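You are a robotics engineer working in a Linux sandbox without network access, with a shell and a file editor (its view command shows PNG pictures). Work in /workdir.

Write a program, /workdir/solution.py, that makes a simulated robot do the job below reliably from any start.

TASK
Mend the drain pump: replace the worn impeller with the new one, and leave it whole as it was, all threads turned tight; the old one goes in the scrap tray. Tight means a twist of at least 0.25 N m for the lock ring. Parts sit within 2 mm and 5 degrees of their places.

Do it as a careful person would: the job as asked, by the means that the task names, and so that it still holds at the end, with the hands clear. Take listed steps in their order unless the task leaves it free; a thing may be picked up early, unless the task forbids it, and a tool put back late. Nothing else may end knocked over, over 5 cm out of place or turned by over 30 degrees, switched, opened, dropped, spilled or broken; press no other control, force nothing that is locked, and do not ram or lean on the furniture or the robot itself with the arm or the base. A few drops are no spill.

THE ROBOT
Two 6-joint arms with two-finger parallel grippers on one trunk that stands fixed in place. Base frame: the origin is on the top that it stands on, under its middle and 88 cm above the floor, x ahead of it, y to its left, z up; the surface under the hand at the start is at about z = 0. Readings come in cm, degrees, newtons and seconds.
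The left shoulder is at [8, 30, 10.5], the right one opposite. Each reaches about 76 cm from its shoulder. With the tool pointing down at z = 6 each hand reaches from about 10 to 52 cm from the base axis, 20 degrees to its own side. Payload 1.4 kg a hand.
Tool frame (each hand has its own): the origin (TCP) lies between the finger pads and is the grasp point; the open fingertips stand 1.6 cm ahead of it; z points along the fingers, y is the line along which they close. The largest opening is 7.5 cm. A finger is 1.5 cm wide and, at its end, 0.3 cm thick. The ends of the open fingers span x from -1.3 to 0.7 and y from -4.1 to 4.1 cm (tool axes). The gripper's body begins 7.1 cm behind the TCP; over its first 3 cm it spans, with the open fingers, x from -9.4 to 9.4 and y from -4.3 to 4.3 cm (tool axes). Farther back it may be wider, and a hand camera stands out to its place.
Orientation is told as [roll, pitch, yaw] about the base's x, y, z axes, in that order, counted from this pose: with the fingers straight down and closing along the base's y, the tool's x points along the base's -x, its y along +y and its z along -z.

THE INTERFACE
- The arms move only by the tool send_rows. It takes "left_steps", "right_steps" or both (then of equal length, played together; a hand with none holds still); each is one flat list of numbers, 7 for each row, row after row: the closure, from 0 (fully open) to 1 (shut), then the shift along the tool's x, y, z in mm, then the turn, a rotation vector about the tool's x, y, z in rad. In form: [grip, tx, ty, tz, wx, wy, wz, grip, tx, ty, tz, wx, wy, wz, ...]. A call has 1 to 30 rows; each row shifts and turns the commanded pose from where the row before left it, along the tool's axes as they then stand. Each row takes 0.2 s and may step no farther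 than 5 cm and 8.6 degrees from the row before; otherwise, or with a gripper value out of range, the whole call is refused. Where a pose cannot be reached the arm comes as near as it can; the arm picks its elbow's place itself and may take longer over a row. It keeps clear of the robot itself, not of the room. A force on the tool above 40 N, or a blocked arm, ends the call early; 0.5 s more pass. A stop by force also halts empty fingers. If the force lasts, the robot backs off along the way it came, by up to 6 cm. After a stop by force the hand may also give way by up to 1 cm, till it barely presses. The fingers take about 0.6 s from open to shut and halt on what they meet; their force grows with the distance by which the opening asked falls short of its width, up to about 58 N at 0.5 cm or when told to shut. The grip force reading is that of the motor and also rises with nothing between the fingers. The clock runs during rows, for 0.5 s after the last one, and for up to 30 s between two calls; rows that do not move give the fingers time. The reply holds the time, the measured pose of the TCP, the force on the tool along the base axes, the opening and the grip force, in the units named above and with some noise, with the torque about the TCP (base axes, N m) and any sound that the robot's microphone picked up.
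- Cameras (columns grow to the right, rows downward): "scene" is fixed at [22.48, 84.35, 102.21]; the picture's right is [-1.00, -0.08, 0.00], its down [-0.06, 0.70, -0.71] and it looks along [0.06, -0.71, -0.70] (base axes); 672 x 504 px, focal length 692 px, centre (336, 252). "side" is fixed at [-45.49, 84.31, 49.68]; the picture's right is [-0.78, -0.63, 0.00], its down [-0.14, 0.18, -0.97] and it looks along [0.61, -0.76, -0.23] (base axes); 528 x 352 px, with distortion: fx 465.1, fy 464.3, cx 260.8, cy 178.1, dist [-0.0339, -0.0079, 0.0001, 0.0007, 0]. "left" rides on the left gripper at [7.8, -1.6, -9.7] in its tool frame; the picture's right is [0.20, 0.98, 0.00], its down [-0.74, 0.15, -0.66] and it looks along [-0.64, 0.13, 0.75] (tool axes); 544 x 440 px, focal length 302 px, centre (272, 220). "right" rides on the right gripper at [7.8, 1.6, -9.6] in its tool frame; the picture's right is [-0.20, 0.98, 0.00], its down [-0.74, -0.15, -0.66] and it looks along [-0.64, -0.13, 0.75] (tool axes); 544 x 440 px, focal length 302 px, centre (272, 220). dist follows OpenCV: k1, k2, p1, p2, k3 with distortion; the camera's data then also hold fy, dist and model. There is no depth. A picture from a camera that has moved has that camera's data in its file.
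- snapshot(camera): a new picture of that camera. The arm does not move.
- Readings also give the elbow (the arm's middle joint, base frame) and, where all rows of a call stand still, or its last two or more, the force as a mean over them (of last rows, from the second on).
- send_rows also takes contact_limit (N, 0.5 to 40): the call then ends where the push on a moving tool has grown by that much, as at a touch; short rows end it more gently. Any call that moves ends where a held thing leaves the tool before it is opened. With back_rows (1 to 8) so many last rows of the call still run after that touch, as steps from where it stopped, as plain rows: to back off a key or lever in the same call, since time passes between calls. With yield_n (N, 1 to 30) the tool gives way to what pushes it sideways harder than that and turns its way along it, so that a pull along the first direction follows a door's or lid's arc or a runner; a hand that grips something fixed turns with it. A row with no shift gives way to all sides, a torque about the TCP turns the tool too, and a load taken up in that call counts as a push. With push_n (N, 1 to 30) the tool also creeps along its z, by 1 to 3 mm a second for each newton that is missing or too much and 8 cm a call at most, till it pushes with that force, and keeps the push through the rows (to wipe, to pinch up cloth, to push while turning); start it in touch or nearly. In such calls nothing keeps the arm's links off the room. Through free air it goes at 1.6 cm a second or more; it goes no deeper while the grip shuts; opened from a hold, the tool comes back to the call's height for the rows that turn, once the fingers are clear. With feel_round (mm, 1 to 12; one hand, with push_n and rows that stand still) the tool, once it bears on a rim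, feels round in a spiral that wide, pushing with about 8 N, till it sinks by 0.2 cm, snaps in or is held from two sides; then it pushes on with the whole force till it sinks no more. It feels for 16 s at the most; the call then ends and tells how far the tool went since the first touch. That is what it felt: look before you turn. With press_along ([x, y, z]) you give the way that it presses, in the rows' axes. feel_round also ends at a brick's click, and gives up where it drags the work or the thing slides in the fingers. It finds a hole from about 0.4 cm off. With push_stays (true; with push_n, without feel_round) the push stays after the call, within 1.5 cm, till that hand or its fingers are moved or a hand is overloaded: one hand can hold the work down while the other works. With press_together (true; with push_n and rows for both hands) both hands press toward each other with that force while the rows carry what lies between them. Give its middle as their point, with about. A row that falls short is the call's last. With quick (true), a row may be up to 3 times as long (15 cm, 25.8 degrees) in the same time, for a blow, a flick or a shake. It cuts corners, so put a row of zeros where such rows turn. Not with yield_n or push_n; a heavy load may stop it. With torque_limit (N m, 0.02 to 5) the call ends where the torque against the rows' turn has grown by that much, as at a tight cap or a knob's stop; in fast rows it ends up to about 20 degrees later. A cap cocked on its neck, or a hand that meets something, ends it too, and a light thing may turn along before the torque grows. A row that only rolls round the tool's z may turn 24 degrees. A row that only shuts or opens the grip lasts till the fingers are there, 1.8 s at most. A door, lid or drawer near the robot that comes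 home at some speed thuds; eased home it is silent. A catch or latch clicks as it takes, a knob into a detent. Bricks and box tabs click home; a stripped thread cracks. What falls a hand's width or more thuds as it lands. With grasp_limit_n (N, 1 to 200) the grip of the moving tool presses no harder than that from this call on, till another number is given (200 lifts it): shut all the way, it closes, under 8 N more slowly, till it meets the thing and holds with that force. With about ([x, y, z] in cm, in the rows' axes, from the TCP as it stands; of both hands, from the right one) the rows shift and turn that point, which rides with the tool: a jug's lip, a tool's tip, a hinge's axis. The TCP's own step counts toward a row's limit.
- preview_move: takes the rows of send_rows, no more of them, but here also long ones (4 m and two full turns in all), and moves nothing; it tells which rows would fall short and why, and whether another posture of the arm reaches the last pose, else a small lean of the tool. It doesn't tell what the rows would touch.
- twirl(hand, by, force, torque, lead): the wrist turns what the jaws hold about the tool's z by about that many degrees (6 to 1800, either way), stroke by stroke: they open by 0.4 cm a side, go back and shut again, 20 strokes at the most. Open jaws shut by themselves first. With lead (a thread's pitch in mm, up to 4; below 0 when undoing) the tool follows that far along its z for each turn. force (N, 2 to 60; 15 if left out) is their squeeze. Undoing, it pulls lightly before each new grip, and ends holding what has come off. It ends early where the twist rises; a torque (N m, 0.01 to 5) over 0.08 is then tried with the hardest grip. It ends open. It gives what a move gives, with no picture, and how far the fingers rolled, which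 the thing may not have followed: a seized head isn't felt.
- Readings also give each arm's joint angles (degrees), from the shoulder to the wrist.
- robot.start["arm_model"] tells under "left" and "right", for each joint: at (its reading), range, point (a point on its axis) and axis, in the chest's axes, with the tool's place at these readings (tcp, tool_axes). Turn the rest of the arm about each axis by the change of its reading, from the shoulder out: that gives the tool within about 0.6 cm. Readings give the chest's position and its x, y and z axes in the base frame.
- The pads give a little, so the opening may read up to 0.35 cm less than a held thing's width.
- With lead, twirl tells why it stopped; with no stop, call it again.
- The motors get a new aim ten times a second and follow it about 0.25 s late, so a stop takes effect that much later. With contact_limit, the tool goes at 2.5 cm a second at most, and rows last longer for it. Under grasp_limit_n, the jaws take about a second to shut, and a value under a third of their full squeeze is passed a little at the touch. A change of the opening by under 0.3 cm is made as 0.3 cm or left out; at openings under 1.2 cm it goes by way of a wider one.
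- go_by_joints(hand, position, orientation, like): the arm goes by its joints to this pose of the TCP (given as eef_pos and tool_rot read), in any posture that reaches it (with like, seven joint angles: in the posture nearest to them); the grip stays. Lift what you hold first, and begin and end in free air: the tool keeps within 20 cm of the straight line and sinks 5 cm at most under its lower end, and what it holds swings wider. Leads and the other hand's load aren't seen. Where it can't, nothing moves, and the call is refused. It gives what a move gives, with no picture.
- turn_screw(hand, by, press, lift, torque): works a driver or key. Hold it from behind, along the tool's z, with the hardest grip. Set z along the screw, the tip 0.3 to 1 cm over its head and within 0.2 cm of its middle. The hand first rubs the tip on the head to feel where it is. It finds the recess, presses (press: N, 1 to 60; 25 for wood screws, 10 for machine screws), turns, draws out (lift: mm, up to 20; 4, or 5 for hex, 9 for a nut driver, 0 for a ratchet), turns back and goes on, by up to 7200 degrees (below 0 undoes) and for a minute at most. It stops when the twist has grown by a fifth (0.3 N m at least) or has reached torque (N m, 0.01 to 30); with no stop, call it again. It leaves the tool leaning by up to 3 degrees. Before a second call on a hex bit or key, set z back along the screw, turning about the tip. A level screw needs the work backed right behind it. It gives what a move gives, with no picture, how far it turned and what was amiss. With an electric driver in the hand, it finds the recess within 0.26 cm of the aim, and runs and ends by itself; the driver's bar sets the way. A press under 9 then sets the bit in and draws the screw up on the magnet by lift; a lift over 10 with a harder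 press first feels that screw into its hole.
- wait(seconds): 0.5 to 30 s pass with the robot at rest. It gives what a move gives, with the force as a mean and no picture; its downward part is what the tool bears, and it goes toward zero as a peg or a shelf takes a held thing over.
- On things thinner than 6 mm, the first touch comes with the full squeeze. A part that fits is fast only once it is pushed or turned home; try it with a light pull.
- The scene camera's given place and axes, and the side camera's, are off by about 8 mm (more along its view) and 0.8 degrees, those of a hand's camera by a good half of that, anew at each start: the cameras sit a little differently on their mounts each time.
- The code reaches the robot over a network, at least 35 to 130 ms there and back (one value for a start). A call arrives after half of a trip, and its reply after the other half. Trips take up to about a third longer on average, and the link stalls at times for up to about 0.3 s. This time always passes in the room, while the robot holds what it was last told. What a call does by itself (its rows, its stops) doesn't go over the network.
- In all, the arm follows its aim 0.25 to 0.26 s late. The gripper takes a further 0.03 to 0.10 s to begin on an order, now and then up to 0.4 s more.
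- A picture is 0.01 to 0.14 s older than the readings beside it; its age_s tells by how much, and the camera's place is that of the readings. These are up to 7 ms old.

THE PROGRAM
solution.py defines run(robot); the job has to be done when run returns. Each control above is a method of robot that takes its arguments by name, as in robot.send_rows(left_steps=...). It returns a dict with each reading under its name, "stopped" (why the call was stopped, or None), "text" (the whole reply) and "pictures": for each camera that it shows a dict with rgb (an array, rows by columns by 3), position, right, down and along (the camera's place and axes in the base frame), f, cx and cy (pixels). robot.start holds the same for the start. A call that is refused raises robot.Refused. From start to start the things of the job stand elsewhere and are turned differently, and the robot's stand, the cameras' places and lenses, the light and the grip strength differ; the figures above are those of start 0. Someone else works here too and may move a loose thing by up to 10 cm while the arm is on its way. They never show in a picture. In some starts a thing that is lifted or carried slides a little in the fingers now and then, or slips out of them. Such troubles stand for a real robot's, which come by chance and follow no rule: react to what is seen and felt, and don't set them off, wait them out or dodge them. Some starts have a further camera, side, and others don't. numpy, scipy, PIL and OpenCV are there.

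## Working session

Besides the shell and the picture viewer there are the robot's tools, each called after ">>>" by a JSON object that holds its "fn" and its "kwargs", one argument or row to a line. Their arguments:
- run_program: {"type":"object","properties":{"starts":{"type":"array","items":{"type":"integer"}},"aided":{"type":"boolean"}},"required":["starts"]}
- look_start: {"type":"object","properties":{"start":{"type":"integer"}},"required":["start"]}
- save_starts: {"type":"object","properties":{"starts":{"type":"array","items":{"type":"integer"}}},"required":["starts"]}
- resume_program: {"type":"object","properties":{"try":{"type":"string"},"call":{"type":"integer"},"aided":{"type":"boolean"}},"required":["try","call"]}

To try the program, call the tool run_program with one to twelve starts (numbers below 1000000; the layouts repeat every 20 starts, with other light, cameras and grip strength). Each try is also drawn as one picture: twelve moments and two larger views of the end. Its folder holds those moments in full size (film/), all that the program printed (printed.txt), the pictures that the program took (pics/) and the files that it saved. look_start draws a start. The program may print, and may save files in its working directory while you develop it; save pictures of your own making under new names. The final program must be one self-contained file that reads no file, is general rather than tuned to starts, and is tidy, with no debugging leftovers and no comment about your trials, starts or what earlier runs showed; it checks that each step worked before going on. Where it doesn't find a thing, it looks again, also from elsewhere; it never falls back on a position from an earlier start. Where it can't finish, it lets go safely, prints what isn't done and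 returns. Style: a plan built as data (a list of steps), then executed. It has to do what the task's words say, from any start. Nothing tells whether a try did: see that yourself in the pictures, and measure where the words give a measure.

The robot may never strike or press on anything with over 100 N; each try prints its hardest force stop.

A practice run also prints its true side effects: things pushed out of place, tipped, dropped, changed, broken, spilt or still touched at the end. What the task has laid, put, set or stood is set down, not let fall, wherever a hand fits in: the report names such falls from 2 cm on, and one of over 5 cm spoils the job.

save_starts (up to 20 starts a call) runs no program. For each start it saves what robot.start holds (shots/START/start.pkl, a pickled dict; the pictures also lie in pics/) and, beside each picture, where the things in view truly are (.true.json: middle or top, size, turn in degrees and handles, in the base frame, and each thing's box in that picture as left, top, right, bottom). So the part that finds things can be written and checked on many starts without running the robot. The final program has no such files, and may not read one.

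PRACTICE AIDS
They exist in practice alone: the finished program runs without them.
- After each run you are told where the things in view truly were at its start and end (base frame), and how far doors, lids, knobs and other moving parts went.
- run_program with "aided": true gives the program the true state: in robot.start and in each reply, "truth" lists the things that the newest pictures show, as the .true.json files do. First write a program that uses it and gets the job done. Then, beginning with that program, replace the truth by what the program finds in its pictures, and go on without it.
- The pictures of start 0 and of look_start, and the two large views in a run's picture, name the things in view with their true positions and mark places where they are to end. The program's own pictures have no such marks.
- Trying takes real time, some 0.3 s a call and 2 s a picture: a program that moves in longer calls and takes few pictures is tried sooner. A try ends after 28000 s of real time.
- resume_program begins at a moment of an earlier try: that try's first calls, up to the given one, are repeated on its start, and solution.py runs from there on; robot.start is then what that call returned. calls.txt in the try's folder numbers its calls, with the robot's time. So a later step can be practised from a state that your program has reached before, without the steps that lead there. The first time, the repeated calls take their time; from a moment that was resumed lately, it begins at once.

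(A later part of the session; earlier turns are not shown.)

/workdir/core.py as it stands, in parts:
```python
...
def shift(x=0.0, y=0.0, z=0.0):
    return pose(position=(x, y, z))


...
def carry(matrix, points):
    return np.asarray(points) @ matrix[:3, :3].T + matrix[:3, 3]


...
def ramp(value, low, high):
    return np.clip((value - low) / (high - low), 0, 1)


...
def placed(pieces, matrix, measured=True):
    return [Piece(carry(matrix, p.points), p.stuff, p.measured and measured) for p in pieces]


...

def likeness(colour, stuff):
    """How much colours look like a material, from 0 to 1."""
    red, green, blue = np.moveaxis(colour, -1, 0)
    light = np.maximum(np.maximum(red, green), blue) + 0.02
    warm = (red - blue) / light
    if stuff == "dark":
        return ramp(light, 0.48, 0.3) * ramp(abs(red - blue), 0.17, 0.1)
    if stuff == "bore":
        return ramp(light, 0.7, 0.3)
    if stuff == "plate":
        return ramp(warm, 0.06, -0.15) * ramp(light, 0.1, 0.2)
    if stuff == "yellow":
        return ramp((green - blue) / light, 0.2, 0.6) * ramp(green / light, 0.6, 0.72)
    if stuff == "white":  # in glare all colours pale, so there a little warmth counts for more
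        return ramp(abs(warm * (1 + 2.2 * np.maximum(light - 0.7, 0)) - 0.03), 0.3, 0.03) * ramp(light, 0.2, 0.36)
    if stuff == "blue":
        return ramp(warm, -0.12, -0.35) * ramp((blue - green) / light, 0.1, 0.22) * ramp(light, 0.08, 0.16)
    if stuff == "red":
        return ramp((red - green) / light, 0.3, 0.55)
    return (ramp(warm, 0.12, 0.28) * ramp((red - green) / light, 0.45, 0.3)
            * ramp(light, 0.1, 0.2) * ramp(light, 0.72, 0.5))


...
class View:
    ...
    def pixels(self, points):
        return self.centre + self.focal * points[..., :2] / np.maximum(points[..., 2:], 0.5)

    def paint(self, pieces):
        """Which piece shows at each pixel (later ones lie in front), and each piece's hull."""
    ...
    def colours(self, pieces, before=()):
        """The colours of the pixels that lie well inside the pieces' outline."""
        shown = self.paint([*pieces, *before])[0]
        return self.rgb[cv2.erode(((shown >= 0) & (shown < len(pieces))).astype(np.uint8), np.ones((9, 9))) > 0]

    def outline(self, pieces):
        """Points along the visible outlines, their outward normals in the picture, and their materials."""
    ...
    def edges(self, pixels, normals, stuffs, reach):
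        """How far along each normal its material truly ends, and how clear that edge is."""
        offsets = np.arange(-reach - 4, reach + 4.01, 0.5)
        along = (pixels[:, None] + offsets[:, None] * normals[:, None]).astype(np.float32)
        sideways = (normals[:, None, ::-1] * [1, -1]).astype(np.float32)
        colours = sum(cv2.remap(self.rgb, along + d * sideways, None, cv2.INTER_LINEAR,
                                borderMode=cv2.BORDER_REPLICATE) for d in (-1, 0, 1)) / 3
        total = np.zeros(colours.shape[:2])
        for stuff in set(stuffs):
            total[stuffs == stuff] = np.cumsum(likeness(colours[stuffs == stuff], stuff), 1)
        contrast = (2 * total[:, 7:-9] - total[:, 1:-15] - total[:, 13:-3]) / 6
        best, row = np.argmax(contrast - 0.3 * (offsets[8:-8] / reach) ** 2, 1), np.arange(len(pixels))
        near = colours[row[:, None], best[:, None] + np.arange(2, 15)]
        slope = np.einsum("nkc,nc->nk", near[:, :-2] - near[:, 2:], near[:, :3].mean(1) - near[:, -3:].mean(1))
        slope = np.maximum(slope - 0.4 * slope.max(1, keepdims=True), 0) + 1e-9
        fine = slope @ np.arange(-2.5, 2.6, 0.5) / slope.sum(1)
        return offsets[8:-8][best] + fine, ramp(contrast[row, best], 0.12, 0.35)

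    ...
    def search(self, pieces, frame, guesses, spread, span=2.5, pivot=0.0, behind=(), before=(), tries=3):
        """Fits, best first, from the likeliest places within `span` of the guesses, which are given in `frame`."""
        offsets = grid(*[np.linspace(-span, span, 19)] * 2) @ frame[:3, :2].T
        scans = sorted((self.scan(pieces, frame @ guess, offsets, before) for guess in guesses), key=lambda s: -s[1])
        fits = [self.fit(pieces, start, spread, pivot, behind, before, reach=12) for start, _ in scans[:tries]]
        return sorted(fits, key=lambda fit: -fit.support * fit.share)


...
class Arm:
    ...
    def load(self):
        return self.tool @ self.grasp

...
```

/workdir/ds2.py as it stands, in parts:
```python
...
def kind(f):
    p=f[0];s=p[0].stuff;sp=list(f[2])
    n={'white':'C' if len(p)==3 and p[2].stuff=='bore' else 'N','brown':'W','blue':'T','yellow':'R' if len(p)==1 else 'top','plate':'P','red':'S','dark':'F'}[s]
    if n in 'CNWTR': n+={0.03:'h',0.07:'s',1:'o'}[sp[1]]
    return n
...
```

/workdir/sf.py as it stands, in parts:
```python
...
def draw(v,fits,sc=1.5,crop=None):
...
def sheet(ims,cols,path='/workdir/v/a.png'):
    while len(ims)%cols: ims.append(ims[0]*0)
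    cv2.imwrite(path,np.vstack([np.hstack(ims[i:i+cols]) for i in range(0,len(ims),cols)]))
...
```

```bash
cd /workdir; cat sf.py; grep -n '#217' runs/037_start22062/log.txt; python sf.py 037_start22062 121 123 205 209 215 220 --cols 3
```

```text
#!/usr/bin/env python
"""sf.py run n[:fitidx] ... [--crop x0,y0,x1,y1] [--sc s] [--cols c] [--raw] : pictures with the model outlines of a fit (default: best)"""
import sys,pickle,numpy as np,cv2,core as c
np.set_printoptions(precision=2,suppress=True,linewidth=200)
import os
GAINS=pickle.load(open('/workdir/gains.pkl','rb')) if os.path.exists('/workdir/gains.pkl') else {}
def load(run,n,raw=False):
    d=pickle.load(open(f'/workdir/runs/{run}/fits/{int(n):03d}.pkl','rb'))
    v=c.View.__new__(c.View);v.rgb=(d['rgb']/255*(1 if raw else GAINS.get((run,d['side']),1))).astype(np.float32);v.size=np.array(v.rgb.shape[1::-1]);v.focal=d['focal'];v.centre=d['centre'];v.camera=d['camera'];v.maps={}
    return v,d
def draw(v,fits,sc=1.5,crop=None):
    im=cv2.resize((v.rgb[...,::-1]**0.8*255).astype(np.uint8),None,fx=sc,fy=sc,interpolation=cv2.INTER_CUBIC)
    for pieces,guess,spread,pivot,behind,before,reach,f in fits:
        P,N,S=v.outline([*behind,*c.placed(pieces,f.pose),*before])
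        if len(P)<2: continue
        px=v.pixels(P);m,t=v.edges(px,N,S,2.5)
        for p,mm,tt in zip(px,m,t):
            cv2.circle(im,tuple(np.round(((p+.5)*sc-.5)*16).astype(int)),14,(0,255,0) if tt>.3 and abs(mm)<1.2 else (0,0,255) if tt>.3 else (255,0,255),-1,cv2.LINE_AA,4)
    if crop: im=im[int(crop[1]*sc):int(crop[3]*sc),int(crop[0]*sc):int(crop[2]*sc)]
    return np.ascontiguousarray(im)
def sheet(ims,cols,path='/workdir/v/a.png'):
    while len(ims)%cols: ims.append(ims[0]*0)
    cv2.imwrite(path,np.vstack([np.hstack(ims[i:i+cols]) for i in range(0,len(ims),cols)]))
if __name__=='__main__':
    a=sys.argv[1:];opt=lambda k,d:(a.pop(a.index(k)+1),a.remove(k))[0] if k in a else d
    crop=opt('--crop',None);crop=crop and list(map(int,crop.split(',')));sc=float(opt('--sc',1));cols=int(opt('--cols',2));raw='--raw' in a and not a.remove('--raw')
    ims=[]
    for s in a:
        if '_start' in s: run=s;continue
        n,*i=s.split(':');v,d=load(run,n);F=d['fits']
        if i: F=[F[int(k)] for k in i[0].split(',')]
        else:
            g={}
            for f in F: g.setdefault((len(f[0]),f[0][0].stuff),[]).append(f)
            F=[max(x,key=lambda f:f[-1].support*f[-1].share) for x in g.values()]
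        print(n,[(f[0][0].stuff,round(f[-1].support),round(f[-1].share,2)) for f in F])
        im=draw(v,[] if raw else F,sc,crop);cv2.putText(im,n,(4,14),0,.5,(0,255,255),1);ims.append(im)
    sheet(ims,min(cols,len(ims)))
321:#217 t340 l grip n3 p[43.21, 5.97, 4.93] F[-1.7, 0.3, 0.9] T[0.01, -0.03, 0.01] g1.21/26.5 N[43.2, 5.8, 3.9]y-92t2 stops so far: 1, the hardest at 67 N | stopped in row 1 : the force on the tool passed its limit at 67 N (the readings are from after the stop); RESET
121 [('white', 31, 0.26)]
123 [('white', 14, 0.37)]
205 [('white', 49, 0.64)]
209 [('white', 49, 0.54)]
215 [('white', 51, 0.54)]
220 [('plate', 149, 0.92), ('white', 36, 0.61)]
```

View /workdir/v/a.png

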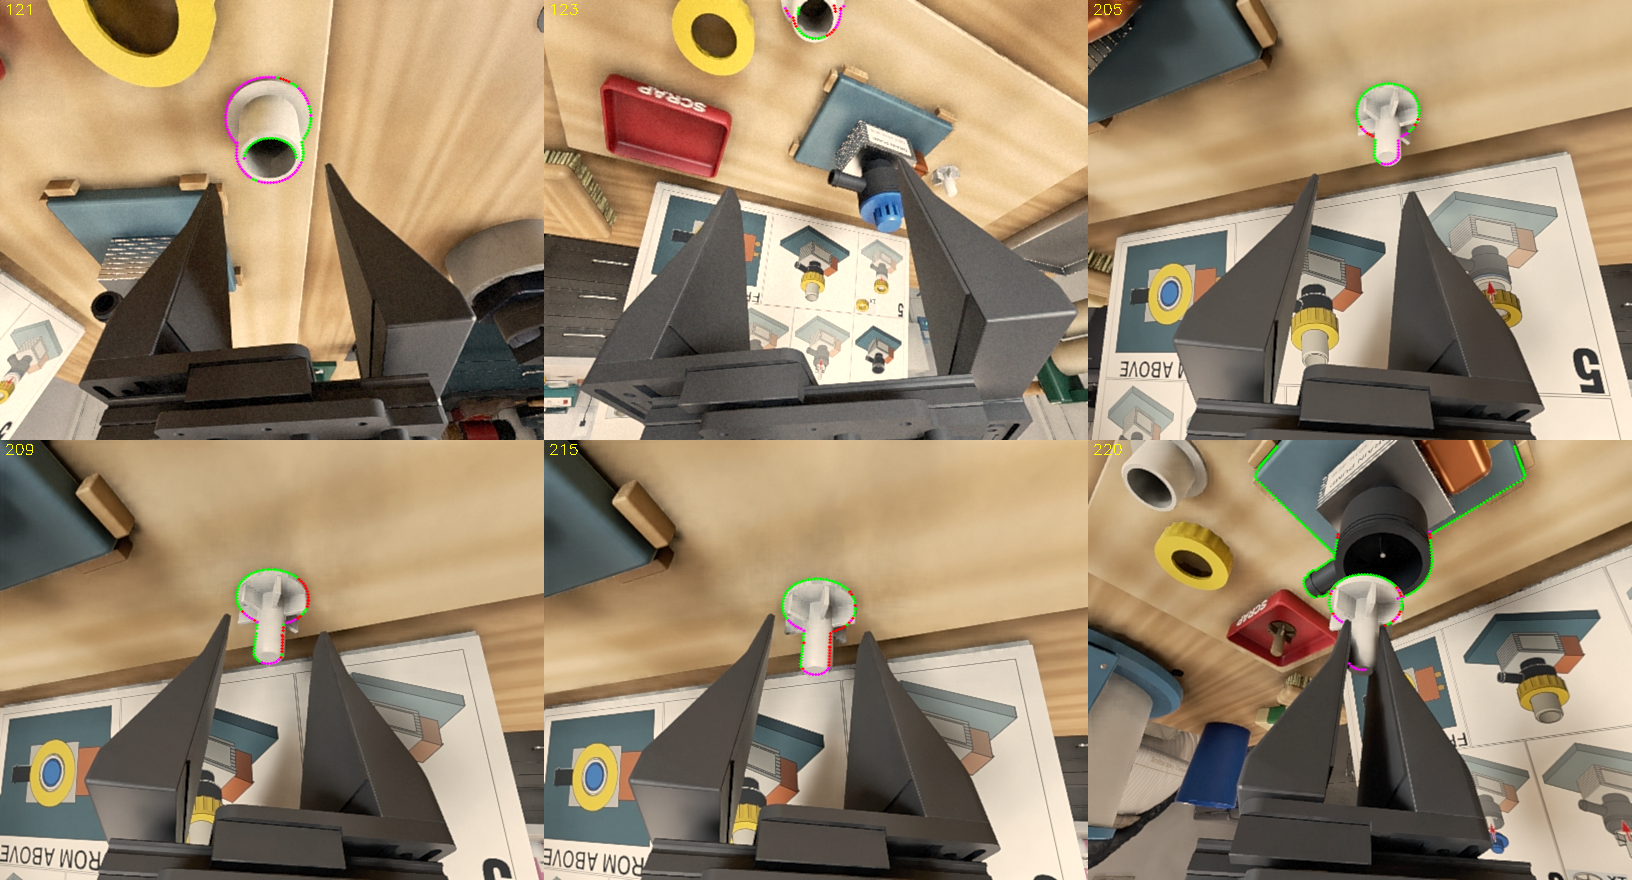

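```bash
cd /workdir; cat t22.py; echo ----; cat t23.py; echo ----; cat err.py; ls runs | grep -c start; du -sh runs
```

```text
import sys,pickle,numpy as np,sf,core as c,core_v5 as o,time
from numpy.linalg import inv
from multiprocessing import Pool
I=pickle.load(open('index.pkl','rb'))
def one(a):
    run,n,k,i,sh=a
    v,d=sf.load(run,n);key=k[0];T=d['truth'].get(key)
    if T is None or T[0][2]>3.2: return
    part={'N':'NEW','C':'COVER'}[key]
    pos=np.array(T[0])-[0,0,1.78];eye=d['mount']@inv(d['tool'])
    p=c.carry(eye,pos+[0,0,1.5]);px=v.pixels(p)
    if p[2]<3 or (px<15).any() or (px>v.size-15).any(): return
    before=d['fits'][i][5]
    if v.paint(before)[0][int(px[1]),int(px[0])]>=0: return
    out=[]
    for m,raw in((o,True),(c,False)):
        w,_=sf.load(run,n,raw);w.__class__=m.View;P=getattr(m,part)
        f=w.search(P.pieces,eye,[m.shift(*pos)],[1,1,.4,1.5,1.5,.01],pivot=P.pinch,before=before)[0]
        out+=[f.share,f.support,np.linalg.norm((inv(eye)@f.pose)[:2,3]-pos[:2])]
    return (run,n,k,d['side'],*out)
if __name__=='__main__':
    R=[r for r in Pool(2).map(one,[x for x in I if x[2] in('No','Co')]) if r]
    for k in('No','Co'):
        S=[r for r in R if r[2]==k];a=np.array([r[4:] for r in S])
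        print(k,len(S),'old',np.percentile(a[:,0],[0,2,5,25,50]),'new',np.percentile(a[:,3],[0,2,5,25,50]))
        for r in sorted(S,key=lambda r:min(r[4],r[7]))[:14]: print('   ',r[:4],np.round(r[4:],2))
----
import glob,os,pickle,numpy as np,core as c,sf,ds2
from numpy.linalg import inv
np.set_printoptions(precision=3,suppress=True)
V={'Ch':{'a':[c.Piece(c.lathe((2.37,0),(2.37,.3)),'white'),c.Piece(c.lathe((1.62,.3),(1.62,3.3),(1.48,3.6)),'white'),c.Piece(c.lathe((1.25,3.6)),'bore')],
         'b':[c.Piece(c.lathe((2.35,0),(2.35,.3)),'white'),*c.COVER.pieces[1:]],
         'c':[c.Piece(c.lathe((2.35,0),(2.35,.3)),'white'),c.Piece(c.lathe((1.6,.3),(1.6,3.3),(1.47,3.6)),'white'),c.Piece(c.lathe((1.25,3.6)),'bore')]},
   'Rh':{'a':[c.Piece(c.lathe((2.89,0),(2.95,2.)),'yellow')],'b':[c.Piece(c.lathe((2.92,0),(2.92,2.)),'yellow')],'c':[c.Piece(c.lathe((2.87,0),(2.98,2.)),'yellow')]}}
O={}
for r in sorted(glob.glob('runs/035*')):
    run=os.path.basename(r);ck={int(os.path.basename(p)[2:4]):int(os.path.basename(p)[5:-4]) for p in glob.glob(r+'/ck*.pkl')}
    for f in sorted(glob.glob(r+'/fits/*.pkl')):
        n=int(os.path.basename(f)[:-4])
        if not ck[11]<n<ck[13]: continue
        v,d=sf.load(run,n)
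        for x in d['fits'][:2]:
            k=ds2.kind(x)
            if k in V and x[-1].share>.6:
                base=v.fit(x[0],x[-1].pose,*x[2:7]);W=d['tool']@inv(d['mount'])
                h=d['tool'][:2,3]-[6,-30];h/=np.linalg.norm(h)
                for name,P in V[k].items():
                    g=v.fit(P,x[-1].pose,*x[2:7]);e=(W@g.pose)[:3,3]-(W@base.pose)[:3,3]
                    O.setdefault((k,name),[]).append([e[:2]@h,e[2],g.share-base.share])
for k,a in O.items(): print(k,len(a),np.mean(a,0),np.std(a,0))
----
import re,glob,sys,numpy as np,os
np.set_printoptions(precision=2,suppress=True,linewidth=220)
H={'N':1.75,'T':1.35,'C':1.8,'R':1.0};STEP={9:'N',10:'T',11:'C',12:'R'}
out={}
for f in sorted(sum([glob.glob(f'runs/{r}*/log.txt') for r in sys.argv[1:]],[])):
    step=0;T={};cur='';E={}
    for l in open(f):
        if l.startswith('=='): step=int(l.split()[1])
        for k,v in re.findall(r'([RCTWNP])\[([^]]*)\]y',l): T[k]=np.array(eval(v))
        m=re.match(r'#\d+ t\d+ ([lr]) (\S+)',l)
        if m: side,cur=m.groups()
        m=re.search(r'sight_load .* pitch(\S+) at\[([^]]*)\]',l)
        if m and step in STEP and 'lower_onto_pump/bring' in cur:
            k=STEP[step];est=np.array(m.group(2).split(),float);tr=T[k]-[*T['P'][:2],H[k]]
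            d=T['P'][:2]-[6,30 if side=='l' else -30];d/=np.linalg.norm(d);e=tr-est
            E.setdefault((k,side),[]).append([e[:2]@d,e[:2]@[-d[1],d[0]],e[2],-float(m.group(1))])
    for (k,side),v in E.items(): out.setdefault((k,side),[]).append((f[5:-8],np.mean(v,0),len(v)))
for key,v in sorted(out.items()):
    a=np.array([x[1] for x in v]);print(key,len(v),'mean',a.mean(0),'sd',a.std(0))
    if key[0] in os.environ.get('K','N'):
        for r,m,n in sorted(v,key=lambda x:x[1][3]): print('    ',r,m,n)
113
8.0G	runs
```

```bash
cd /workdir; cat ds2.py; cat > t24.py <<'E'
import glob,os,pickle,numpy as np,core as c,sf,ds2,cv2
from numpy.linalg import inv
from multiprocessing import Pool
np.set_printoptions(precision=2,suppress=True,linewidth=200)
def one(r):
    run=os.path.basename(r);O={}
    for f in sorted(glob.glob(r+'/fits/*.pkl')):
        n=int(os.path.basename(f)[:-4]);v,d=sf.load(run,n,True)
        F=[x for x in d['fits'] if ds2.kind(x) in('Co','No','Ch','Nh')]
        if not F: continue
        x=max(F,key=lambda x:x[-1].support*x[-1].share);k=ds2.kind(x);T=d['truth'].get(k[0])
        W=d['tool']@inv(d['mount'])@x[-1].pose
        if T is None or np.linalg.norm(W[:2,3]-T[0][:2])>1.5: continue
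        col=v.colours(c.placed(x[0][:2],x[-1].pose),[*c.placed([p for p in x[0] if p.stuff=='bore'],x[-1].pose),*x[5]])
        if len(col)<30: continue
        w=lambda a:(a[...,0]-a[...,2])/(a.max(-1)+.02)
        P,N,S=v.outline([*c.placed(x[0],x[-1].pose),*x[5]]);m=S=='white'
        o=v.rgb[tuple(np.round(v.pixels(P[m])+4*N[m]).astype(int).T[::-1])]
        O.setdefault((k[0],d['side'][0]),[]).append([np.median(w(col)),np.median(col.max(1)),np.median(w(o)),np.median(o.max(1)),x[-1].share]) if k[1]=='o' else 0
    return run,O
if __name__=='__main__':
    for run,O in Pool(2).map(one,sorted(glob.glob('runs/03[57]*'))):
        print(run.ljust(15),' | '.join(f"{k[0]}{k[1]} {np.median(a,0)} max{np.max(a,0)[0]:.2f} min{np.min(a,0)[4]:.2f}" for k,a in sorted(O.items())))
E
time python t24.py
```

```text
import glob,pickle,numpy as np,core as c,sf,re
np.set_printoptions(precision=2,suppress=True,linewidth=220)
def kind(f):
    p=f[0];s=p[0].stuff;sp=list(f[2])
    n={'white':'C' if len(p)==3 and p[2].stuff=='bore' else 'N','brown':'W','blue':'T','yellow':'R' if len(p)==1 else 'top','plate':'P','red':'S','dark':'F'}[s]
    if n in 'CNWTR': n+={0.03:'h',0.07:'s',1:'o'}[sp[1]]
    return n
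def index(runs):
    out=[]
    for run in runs:
        for p in sorted(glob.glob(f'/workdir/runs/{run}/fits/*.pkl')):
            d=pickle.load(open(p,'rb'));g={}
            for i,f in enumerate(d['fits']): g.setdefault(kind(f),[]).append((f[-1].support*f[-1].share,i,f[-1].share))
            for k,v in g.items(): b=max(v);out.append((run,d['n'],k,b[1],b[2]))
    return out
if __name__=='__main__':
    import sys
    runs=sorted(r.split('/')[-1] for a in sys.argv[1:] for r in glob.glob(f'/workdir/runs/{a}*'))
    I=index(runs);pickle.dump(I,open('index.pkl','wb'));print(len(I))
035_start1040   
035_start11046  Cr [0.06 0.61 0.32 0.58 0.89] max0.06 min0.82 | Nl [-0.01  0.61  0.29  0.63  0.65] max0.03 min0.59
035_start12052  Cr [0.13 0.62 0.36 0.69 0.8 ] max0.13 min0.76 | Nl [-0.02  0.53  0.3   0.61  0.71] max-0.01 min0.65
035_start13053  Cr [0.1  0.67 0.36 0.61 0.88] max0.13 min0.82 | Nl [0.   0.63 0.26 0.66 0.71] max0.01 min0.68
035_start14054  Cr [0.15 0.59 0.41 0.58 0.82] max0.16 min0.80 | Nl [0.01 0.75 0.29 0.73 0.71] max0.01 min0.67
035_start15055  Cr [0.16 0.71 0.39 0.67 0.86] max0.17 min0.81 | Nl [0.05 0.7  0.32 0.75 0.74] max0.08 min0.72
035_start16056  Cr [0.09 0.76 0.34 0.72 0.85] max0.11 min0.82 | Nl [0.02 0.72 0.27 0.73 0.75] max0.07 min0.71
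035_start17057  
035_start18058  Cr [0.1  0.76 0.36 0.73 0.81] max0.10 min0.77 | Nl [0.04 0.67 0.33 0.73 0.74] max0.05 min0.71
035_start19059  Cr [0.18 0.58 0.4  0.59 0.76] max0.19 min0.67 | Nl [0.04 0.64 0.35 0.71 0.71] max0.04 min0.60
035_start2041   
035_start5044   Cr [0.14 0.64 0.37 0.62 0.77] max0.16 min0.71 | Nl [0.01 0.79 0.23 0.8  0.73] max0.01 min0.68
037_start20060  
037_start21061  
037_start22062  Cl [0.18 0.76 0.41 0.77 0.67] max0.18 min0.55 | Cr [0.19 0.86 0.43 0.81 0.36] max0.28 min0.22 | Nl [0.14 0.7  0.42 0.67 0.54] max0.15 min0.41
037_start23063  Cr [0.15 0.59 0.41 0.54 0.81] max0.16 min0.74 | Nl [-0.02  0.65  0.31  0.75  0.73] max-0.01 min0.69 | Nr [0.09 0.63 0.29 0.65 0.62] max0.09 min0.62
037_start24064  Cr [0.13 0.64 0.4  0.56 0.88] max0.14 min0.86 | Nl [0.02 0.61 0.29 0.66 0.74] max0.03 min0.68
037_start25065  Cr [0.11 0.65 0.35 0.62 0.71] max0.12 min0.67 | Nl [0.   0.56 0.31 0.67 0.73] max0.01 min0.70
037_start26066  Cr [0.11 0.79 0.39 0.72 0.85] max0.11 min0.80 | Nl [0.04 0.69 0.34 0.79 0.64] max0.06 min0.61
037_start27067  Cr [0.18 0.75 0.41 0.71 0.64] max0.21 min0.63 | Nl [0.07 0.83 0.35 0.78 0.73] max0.08 min0.68
037_start28068  Cr [0.09 0.8  0.37 0.7  0.88] max0.10 min0.85 | Nl [0.02 0.77 0.28 0.77 0.8 ] max0.02 min0.74
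037_start30070  Cr [0.09 0.52 0.37 0.45 0.83] max0.10 min0.78 | Nl [0.04 0.38 0.31 0.52 0.8 ] max0.04 min0.74 | Nr [-0.02  0.58  0.3   0.61  0.71] max-0.01 min0.62
037_start31071  Nl [-0.03  0.66  0.32  0.61  0.77] max-0.03 min0.76
real	0m3.437s
user	0m3.768s
sys	0m1.474s
```

```bash
cd /workdir; cp core.py core_v7.py; python ds2.py 035 037 && cat > t25.py <<'E'
import sys,pickle,numpy as np,sf,core as c,time
from numpy.linalg import inv
from multiprocessing import Pool
np.set_printoptions(precision=2,suppress=True,linewidth=200)
I=pickle.load(open('index.pkl','rb'));base=c.likeness
def variant(p,hi,span):
    def f(colour,stuff):
        if stuff!='white': return base(colour,stuff)
        red,green,blue=np.moveaxis(colour,-1,0);light=np.maximum(np.maximum(red,green),blue)+.02
        warm=(red-blue)/light*(1+2.2*np.maximum(light-.7,0))
        own=np.clip(np.percentile(np.r_[warm[(light>.3)&(warm>-.1)],0],p),.03,hi)
        return c.ramp(abs(warm-own),span,.03)*c.ramp(light,.2,.36)
    return f
V=[base,variant(3,.25,.3),variant(10,.25,.3),variant(20,.25,.3),variant(10,.3,.27)]
def one(a):
    run,n,k,i,sh=a
    v,d=sf.load(run,n,True);key=k[0];T=d['truth'].get(key)
    if T is None or T[0][2]>3.2: return
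    P={'N':c.NEW,'C':c.COVER}[key]
    pos=np.array(T[0])-[0,0,1.78];eye=d['mount']@inv(d['tool'])
    p=c.carry(eye,pos+[0,0,1.5]);px=v.pixels(p)
    if p[2]<3 or (px<15).any() or (px>v.size-15).any(): return
    before=d['fits'][i][5]
    if v.paint(before)[0][int(px[1]),int(px[0])]>=0: return
    out=[]
    for f in V:
        c.likeness=f;v.maps={}
        f=v.search(P.pieces,eye,[c.shift(*pos)],[1,1,.4,1.5,1.5,.01],pivot=P.pinch,before=before)[0]
        out.append([f.share,f.support,np.linalg.norm((inv(eye)@f.pose)[:2,3]-pos[:2])])
    return run,n,k,d['side'],np.array(out)
if __name__=='__main__':
    R=[r for r in Pool(2).map(one,[x for x in I if x[2] in('No','Co')]) if r]
    for k in('No','Co'):
        S=[r for r in R if r[2]==k];a=np.array([r[4] for r in S])
        print(k,len(S));print(np.percentile(a[:,:,0],[0,2,5,25,50],axis=0).T,(a[:,:,2]>2).sum(0))
        for r in sorted(S,key=lambda r:r[4][:,0].min())[:16]: print('   ',r[:4],r[4][:,0],r[4][:,2])
E
time python t25.py
```

```text
3904
No 158
[[0.12 0.25 0.51 0.65 0.71]
 [0.12 0.27 0.57 0.66 0.72]
 [0.13 0.26 0.56 0.66 0.72]
 [0.03 0.04 0.05 0.16 0.68]
 [0.13 0.25 0.57 0.66 0.72]] [24 24 24 54 24]
    ('037_start30070', 195, 'No', 'right') [0.65 0.65 0.65 0.03 0.63] [0.5 0.5 0.5 3.4 0.5]
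    ('037_start28068', 175, 'No', 'left') [0.79 0.79 0.79 0.03 0.79] [0.72 0.72 0.72 1.03 0.72]
    ('037_start31071', 176, 'No', 'left') [0.77 0.77 0.77 0.04 0.77] [1.48 1.48 1.48 0.38 1.49]
    ('037_start23063', 177, 'No', 'left') [0.73 0.73 0.73 0.04 0.75] [0.55 0.55 0.55 2.23 0.55]
    ('035_start5044', 174, 'No', 'left') [0.78 0.78 0.78 0.05 0.8 ] [0.49 0.49 0.49 1.88 0.49]
    ('037_start31071', 174, 'No', 'left') [0.76 0.76 0.76 0.05 0.76] [1.46 1.46 1.46 0.28 1.46]
    ('037_start30070', 193, 'No', 'right') [0.67 0.67 0.67 0.05 0.67] [0.53 0.53 0.53 1.1  0.53]
    ('037_start24064', 168, 'No', 'left') [0.74 0.74 0.74 0.05 0.75] [0.69 0.69 0.69 3.01 0.69]
    ('037_start24064', 164, 'No', 'left') [0.67 0.67 0.67 0.05 0.67] [0.8  0.8  0.8  2.13 0.8 ]
    ('035_start5044', 176, 'No', 'left') [0.68 0.68 0.68 0.05 0.64] [0.49 0.49 0.49 2.2  0.49]
    ('037_start25065', 173, 'No', 'left') [0.83 0.83 0.83 0.06 0.84] [0.53 0.53 0.53 3.17 0.54]
    ('037_start24064', 170, 'No', 'left') [0.77 0.77 0.77 0.06 0.76] [0.69 0.69 0.69 2.43 0.69]
    ('037_start31071', 172, 'No', 'left') [0.72 0.72 0.72 0.06 0.71] [1.57 1.57 1.57 2.   1.57]
    ('037_start30070', 191, 'No', 'right') [0.73 0.73 0.73 0.06 0.72] [0.52 0.52 0.52 0.6  0.52]
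    ('035_start5044', 178, 'No', 'left') [0.71 0.71 0.71 0.06 0.73] [0.4 0.4 0.4 2.2 0.4]
    ('035_start16056', 174, 'No', 'left') [0.72 0.72 0.72 0.07 0.72] [0.9  0.9  0.9  1.28 0.9 ]
Co 150
[[0.26 0.29 0.35 0.7  0.8 ]
 [0.45 0.54 0.59 0.79 0.85]
 [0.44 0.57 0.63 0.79 0.85]
 [0.02 0.05 0.07 0.77 0.84]
 [0.49 0.57 0.62 0.79 0.85]] [25 24 23 27 24]
    ('035_start2041', 245, 'Co', 'right') [0.59 0.58 0.59 0.02 0.61] [2.35 2.13 2.12 1.31 2.13]
    ('035_start2041', 237, 'Co', 'right') [0.66 0.61 0.63 0.04 0.66] [2.33 2.07 2.   1.54 2.09]
    ('035_start2041', 239, 'Co', 'right') [0.52 0.53 0.57 0.05 0.55] [2.17 2.16 2.06 1.5  2.16]
    ('037_start30070', 250, 'Co', 'right') [0.85 0.85 0.85 0.05 0.84] [0.5  0.5  0.5  1.1  0.81]
    ('035_start12052', 238, 'Co', 'right') [0.76 0.76 0.77 0.06 0.76] [1.3  1.3  1.3  1.81 1.3 ]
    ('035_start12052', 234, 'Co', 'right') [0.73 0.74 0.75 0.07 0.73] [1.46 1.45 1.46 2.03 1.45]
    ('037_start30070', 254, 'Co', 'right') [0.81 0.81 0.81 0.07 0.82] [0.47 0.47 0.47 2.28 0.48]
    ('037_start25065', 239, 'Co', 'right') [0.69 0.73 0.75 0.07 0.72] [1.02 1.03 1.03 1.96 1.03]
    ('037_start30070', 122, 'Co', 'right') [0.89 0.89 0.89 0.07 0.88] [0.59 0.59 0.59 1.7  0.63]
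    ('035_start5044', 238, 'Co', 'right') [0.95 0.95 0.95 0.08 0.95] [0.48 0.48 0.48 2.64 0.48]
    ('037_start25065', 237, 'Co', 'right') [0.73 0.75 0.79 0.08 0.74] [0.99 1.   1.   1.92 1.  ]
    ('035_start13053', 233, 'Co', 'right') [0.92 0.92 0.92 0.08 0.92] [1.2  1.2  1.2  1.46 1.2 ]
    ('037_start25065', 235, 'Co', 'right') [0.79 0.81 0.81 0.08 0.8 ] [1.05 1.03 1.03 1.96 1.04]
    ('037_start25065', 243, 'Co', 'right') [0.72 0.75 0.75 0.08 0.7 ] [1.51 1.1  1.09 2.1  1.12]
    ('035_start2041', 241, 'Co', 'right') [0.4  0.45 0.44 0.08 0.49] [2.13 2.03 2.03 1.75 2.04]
    ('037_start25065', 241, 'Co', 'right') [0.68 0.72 0.71 0.1  0.71] [1.1  1.09 1.1  1.99 1.09]
real	0m13.357s
user	0m25.979s
sys	0m0.143s
```

```bash
cd /workdir; python - <<'E'
s=open('core.py').read()
s=s.replace('''def likeness(colour, stuff):
    """How much colours look like a material, from 0 to 1."""''','''def likeness(colour, stuff, present=False):
    """How much colours look like a material, from 0 to 1. If it is `present` among them, they tell its tint."""''')
s=s.replace('''        return ramp(abs(warm * (1 + 2.2 * np.maximum(light - 0.7, 0)) - 0.03), 0.3, 0.03) * ramp(light, 0.2, 0.36)
''','''        warm = warm * (1 + 2.2 * np.maximum(light - 0.7, 0))
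        tint = np.percentile(np.r_[0, warm[(light > 0.3) & (warm > -0.1)]], 10) if present else 0.06
        return ramp(abs(warm - np.clip(tint, 0.03, 0.27)), 0.3, 0.03) * ramp(light, 0.2, 0.36)
''')
s=s.replace("np.cumsum(likeness(colours[stuffs == stuff], stuff), 1)","np.cumsum(likeness(colours[stuffs == stuff], stuff, present=True), 1)")
open('core.py','w').write(s)
E
cat > t26.py <<'E'
import sys,pickle,numpy as np,sf,core as c,core_v7 as o,ds2
from numpy.linalg import inv
from multiprocessing import Pool
np.set_printoptions(precision=2,suppress=True,linewidth=200)
I=pickle.load(open('index.pkl','rb'))
def one(a):
    run,n,k,i,sh=a
    v,d=sf.load(run,n,True);key=k[0];T=d['truth'].get(key)
    if T is None: return
    x=d['fits'][i];eye=d['mount']@inv(d['tool']);out=[]
    grid=[c.shift(*(inv(eye)@x[1])[:2,3]+g,.9) for g in c.grid(*[(-5,0,5)]*2)]
    for m in(o,c):
        w,_=sf.load(run,n,True);w.__class__=m.View;P=getattr(m,{'N':'NEW','C':'COVER'}[key])
        F=w.search(P.pieces,eye,grid,[1,1,.4,1.5,1.5,.01],pivot=P.pinch,before=x[5])
        e=[np.linalg.norm((inv(eye)@f.pose)[:2,3]-T[0][:2]) for f in F]
        good=[f.share for f,q in zip(F,e) if q<3.2 and f.support>14];bad=[f.share for f,q in zip(F,e) if q>=3.2 and f.support>14]
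        out.append([max(good+[0]),max(bad+[0])])
    return run,n,k,d['side'],np.array(out)
if __name__=='__main__':
    R=[r for r in Pool(2).map(one,[x for x in I if x[2] in('No','Co')]) if r]
    for k in('No','Co'):
        S=[r for r in R if r[2]==k];a=np.array([r[4] for r in S]);g=a[a[:,:,0].max(1)>.4]
        print(k,len(S),len(g));print(np.percentile(g[:,:,0],[0,2,5,25,50],axis=0).T,np.percentile(a[:,:,1],[90,97,99,100],axis=0).T)
        for r in sorted(S,key=lambda r:-r[4][:,1].max())[:6]: print('  bad ',r[:4],r[4].T.ravel())
        for r in sorted([r for r in S if r[4][:,0].max()>.4],key=lambda r:r[4][1,0])[:8]: print('  low ',r[:4],r[4].T.ravel())
E
time python t26.py
```

```text
No 245 154
[[0.   0.47 0.54 0.65 0.72]
 [0.52 0.56 0.6  0.67 0.72]] [[0.   0.28 0.4  0.9 ]
 [0.   0.29 0.43 0.9 ]]
  bad  ('037_start31071', 159, 'No', 'right') [0.  0.  0.9 0.9]
  bad  ('035_start1040', 111, 'No', 'right') [0.65 0.68 0.7  0.72]
  bad  ('037_start24064', 130, 'No', 'right') [0.   0.   0.43 0.46]
  bad  ('035_start5044', 135, 'No', 'right') [0.   0.   0.   0.38]
  bad  ('035_start18058', 165, 'No', 'left') [0.74 0.74 0.37 0.37]
  bad  ('035_start1040', 216, 'No', 'left') [0.65 0.65 0.35 0.34]
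  low  ('037_start22062', 211, 'No', 'left') [0.5  0.52 0.   0.  ]
  low  ('037_start22062', 209, 'No', 'left') [0.54 0.54 0.   0.  ]
  low  ('037_start22062', 215, 'No', 'left') [0.57 0.56 0.   0.  ]
  low  ('037_start20060', 137, 'No', 'right') [0.63 0.56 0.   0.  ]
  low  ('037_start22062', 213, 'No', 'left') [0.54 0.57 0.   0.  ]
  low  ('037_start21061', 177, 'No', 'left') [0.58 0.59 0.   0.  ]
  low  ('037_start26066', 172, 'No', 'left') [0.59 0.59 0.   0.21]
  low  ('037_start21061', 181, 'No', 'left') [0.59 0.6  0.   0.  ]
Co 222 162
[[0.   0.26 0.32 0.68 0.78]
 [0.45 0.55 0.65 0.8  0.86]] [[0.22 0.25 0.27 0.35]
 [0.22 0.24 0.26 0.27]]
  bad  ('037_start23063', 235, 'Co', 'right') [0.71 0.79 0.35 0.22]
  bad  ('037_start23063', 239, 'Co', 'right') [0.83 0.92 0.32 0.2 ]
  bad  ('037_start24064', 220, 'Co', 'right') [0.89 0.89 0.27 0.27]
  bad  ('037_start20060', 137, 'Co', 'right') [0.   0.   0.25 0.27]
  bad  ('037_start31071', 120, 'Co', 'right') [0.94 0.94 0.26 0.26]
  bad  ('037_start27067', 140, 'Co', 'right') [0.   0.   0.26 0.24]
  low  ('035_start2041', 241, 'Co', 'right') [0.44 0.45 0.   0.  ]
  low  ('035_start2041', 243, 'Co', 'right') [0.46 0.46 0.   0.  ]
  low  ('035_start2041', 239, 'Co', 'right') [0.56 0.51 0.14 0.  ]
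  low  ('035_start11046', 235, 'Co', 'right') [0.56 0.54 0.   0.  ]
  low  ('035_start11046', 233, 'Co', 'right') [0.55 0.56 0.   0.  ]
  low  ('035_start2041', 245, 'Co', 'right') [0.59 0.59 0.17 0.16]
  low  ('035_start11046', 229, 'Co', 'right') [0.62 0.63 0.19 0.19]
  low  ('035_start2041', 237, 'Co', 'right') [0.67 0.63 0.   0.14]
real	0m25.916s
user	0m49.337s
sys	0m1.302s
```

```bash
cd /workdir; cat > t27.py <<'E'
import sys,pickle,numpy as np,sf,core as c
from numpy.linalg import inv
np.set_printoptions(precision=2,suppress=True,linewidth=200)
ims=[]
for n in(205,209,215):
    v,d=sf.load('037_start22062',n,True);x=max(d['fits'],key=lambda x:x[-1].support);eye=d['mount']@inv(d['tool'])
    p0=x[-1].pose;ray=p0[:3,3]/np.linalg.norm(p0[:3,3])
    for k in(-2,-1.3,-.7,0,.7):
        g=c.shift(*ray*k)@p0
        f=v.fit(c.NEW.pieces,g,[1,1,.4,1.5,1.5,.01],2.7,before=x[5],reach=12);w=inv(eye)@f.pose
        print(n,k,(inv(eye)@g)[:3,3],w[:3,3],np.degrees(w[:2,2]),round(f.support),round(f.share,2))
        if n==215: ims.append(sf.draw(v,[(c.NEW.pieces,g,0,0,(),x[5],0,f)],3,(215,120,335,250)))
sf.sheet(ims,5)
E
python t27.py; grep -E 'sight_pump' runs/037_start22062/log.txt | sed -n '1,3p;48,75p' | cut -c1-150
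```

```text
205 -2 [42.5   6.49  2.51] [43.37  6.22  1.4 ] [-0.93  0.14] 59 0.73
205 -1.3 [42.9   6.35  1.96] [43.41  6.21  1.3 ] [-0.21 -0.19] 57 0.72
205 -0.7 [43.24  6.23  1.48] [43.44  6.2   1.24] [ 0.06 -0.5 ] 55 0.7
205 0 [43.65  6.09  0.92] [43.5   6.17  1.14] [-0.15 -0.94] 54 0.7
205 0.7 [44.05  5.95  0.37] [43.6   6.12  0.99] [-0.64 -0.76] 54 0.69
209 -2 [42.26  6.95  2.54] [43.34  6.49  1.46] [-1.14 -0.6 ] 47 0.5
209 -1.3 [42.72  6.74  2.05] [43.51  6.38  1.23] [-1.11 -0.25] 50 0.54
209 -0.7 [43.11  6.56  1.63] [43.54  6.36  1.19] [-0.99 -0.29] 50 0.55
209 0 [43.56  6.34  1.15] [43.57  6.34  1.14] [-0.9  -0.33] 51 0.56
209 0.7 [44.02  6.13  0.66] [43.6   6.32  1.1 ] [-0.86 -0.36] 50 0.55
215 -2 [42.35  6.68  2.22] [42.97  6.5   1.82] [-2.11 -0.5 ] 54 0.52
215 -1.3 [42.83  6.46  1.76] [43.41  6.25  1.29] [-1.95 -0.21] 50 0.52
215 -0.7 [43.24  6.27  1.37] [43.47  6.22  1.22] [-2.03 -0.11] 48 0.49
215 0 [43.72  6.05  0.91] [43.75  6.03  0.87] [-1.88  0.49] 55 0.58
215 0.7 [44.2   5.83  0.44] [43.8   6.01  0.82] [-1.88  0.44] 53 0.58
       sight_pump sup37 sh0.18 off[0.5  0.01 0.38] bias[0.04 0.15 0.57] tcp[-6.08  8.89 22.59]
       sight_pump sup23 sh0.12 off[ 0.17 -0.11  0.05] bias[-0.2   1.07 -0.37] tcp[ 0.66 -0.65 18.56]
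       sight_pump sup261 sh0.70 off[ 0.36 -0.08  0.03] bias[ 0.02  0.69 -0.43] tcp[ 0.13 -0.02 14.61]
       sight_pump sup154 sh0.94 off[ 0.1  -0.48  0.2 ] bias[0.16 0.14 0.09] tcp[-0.09  0.14 16.05]
       sight_pump sup144 sh0.86 off[ 0.1   0.09 -0.03] bias[ 0.02  0.99 -0.66] tcp[ 0.29  0.06 15.51]
       sight_pump sup148 sh0.86 off[ 0.18  0.04 -0.05] bias[ 0.06  1.05 -0.65] tcp[ 0.19  0.09 14.87]
       sight_pump sup157 sh0.87 off[ 0.2   0.01 -0.04] bias[ 0.03  1.02 -0.65] tcp[ 0.08  0.05 14.46]
       sight_pump sup163 sh0.89 off[ 0.15  0.06 -0.03] bias[ 0.02  0.99 -0.63] tcp[ 0.1   0.13 14.17]
       sight_pump sup161 sh0.87 off[ 0.17  0.13 -0.03] bias[ 0.12  0.87 -0.77] tcp[ 0.1   0.12 14.01]
       sight_pump sup160 sh0.88 off[ 0.16  0.08 -0.03] bias[ 0.08  0.85 -0.77] tcp[ 0.05  0.06 13.83]
       sight_pump sup149 sh0.89 off[ 0.16  0.07 -0.05] bias[ 0.05  0.85 -0.73] tcp[ 0.08  0.06 13.09]
       sight_pump sup194 sh0.84 off[ 0.15 -0.11 -0.  ] bias[-0.22  0.9  -0.59] tcp[ 0.23  0.16 16.31]
       sight_pump sup170 sh0.84 off[ 0.11 -0.03  0.  ] bias[-0.11  0.71 -0.92] tcp[-0.4  -0.29 18.67]
```

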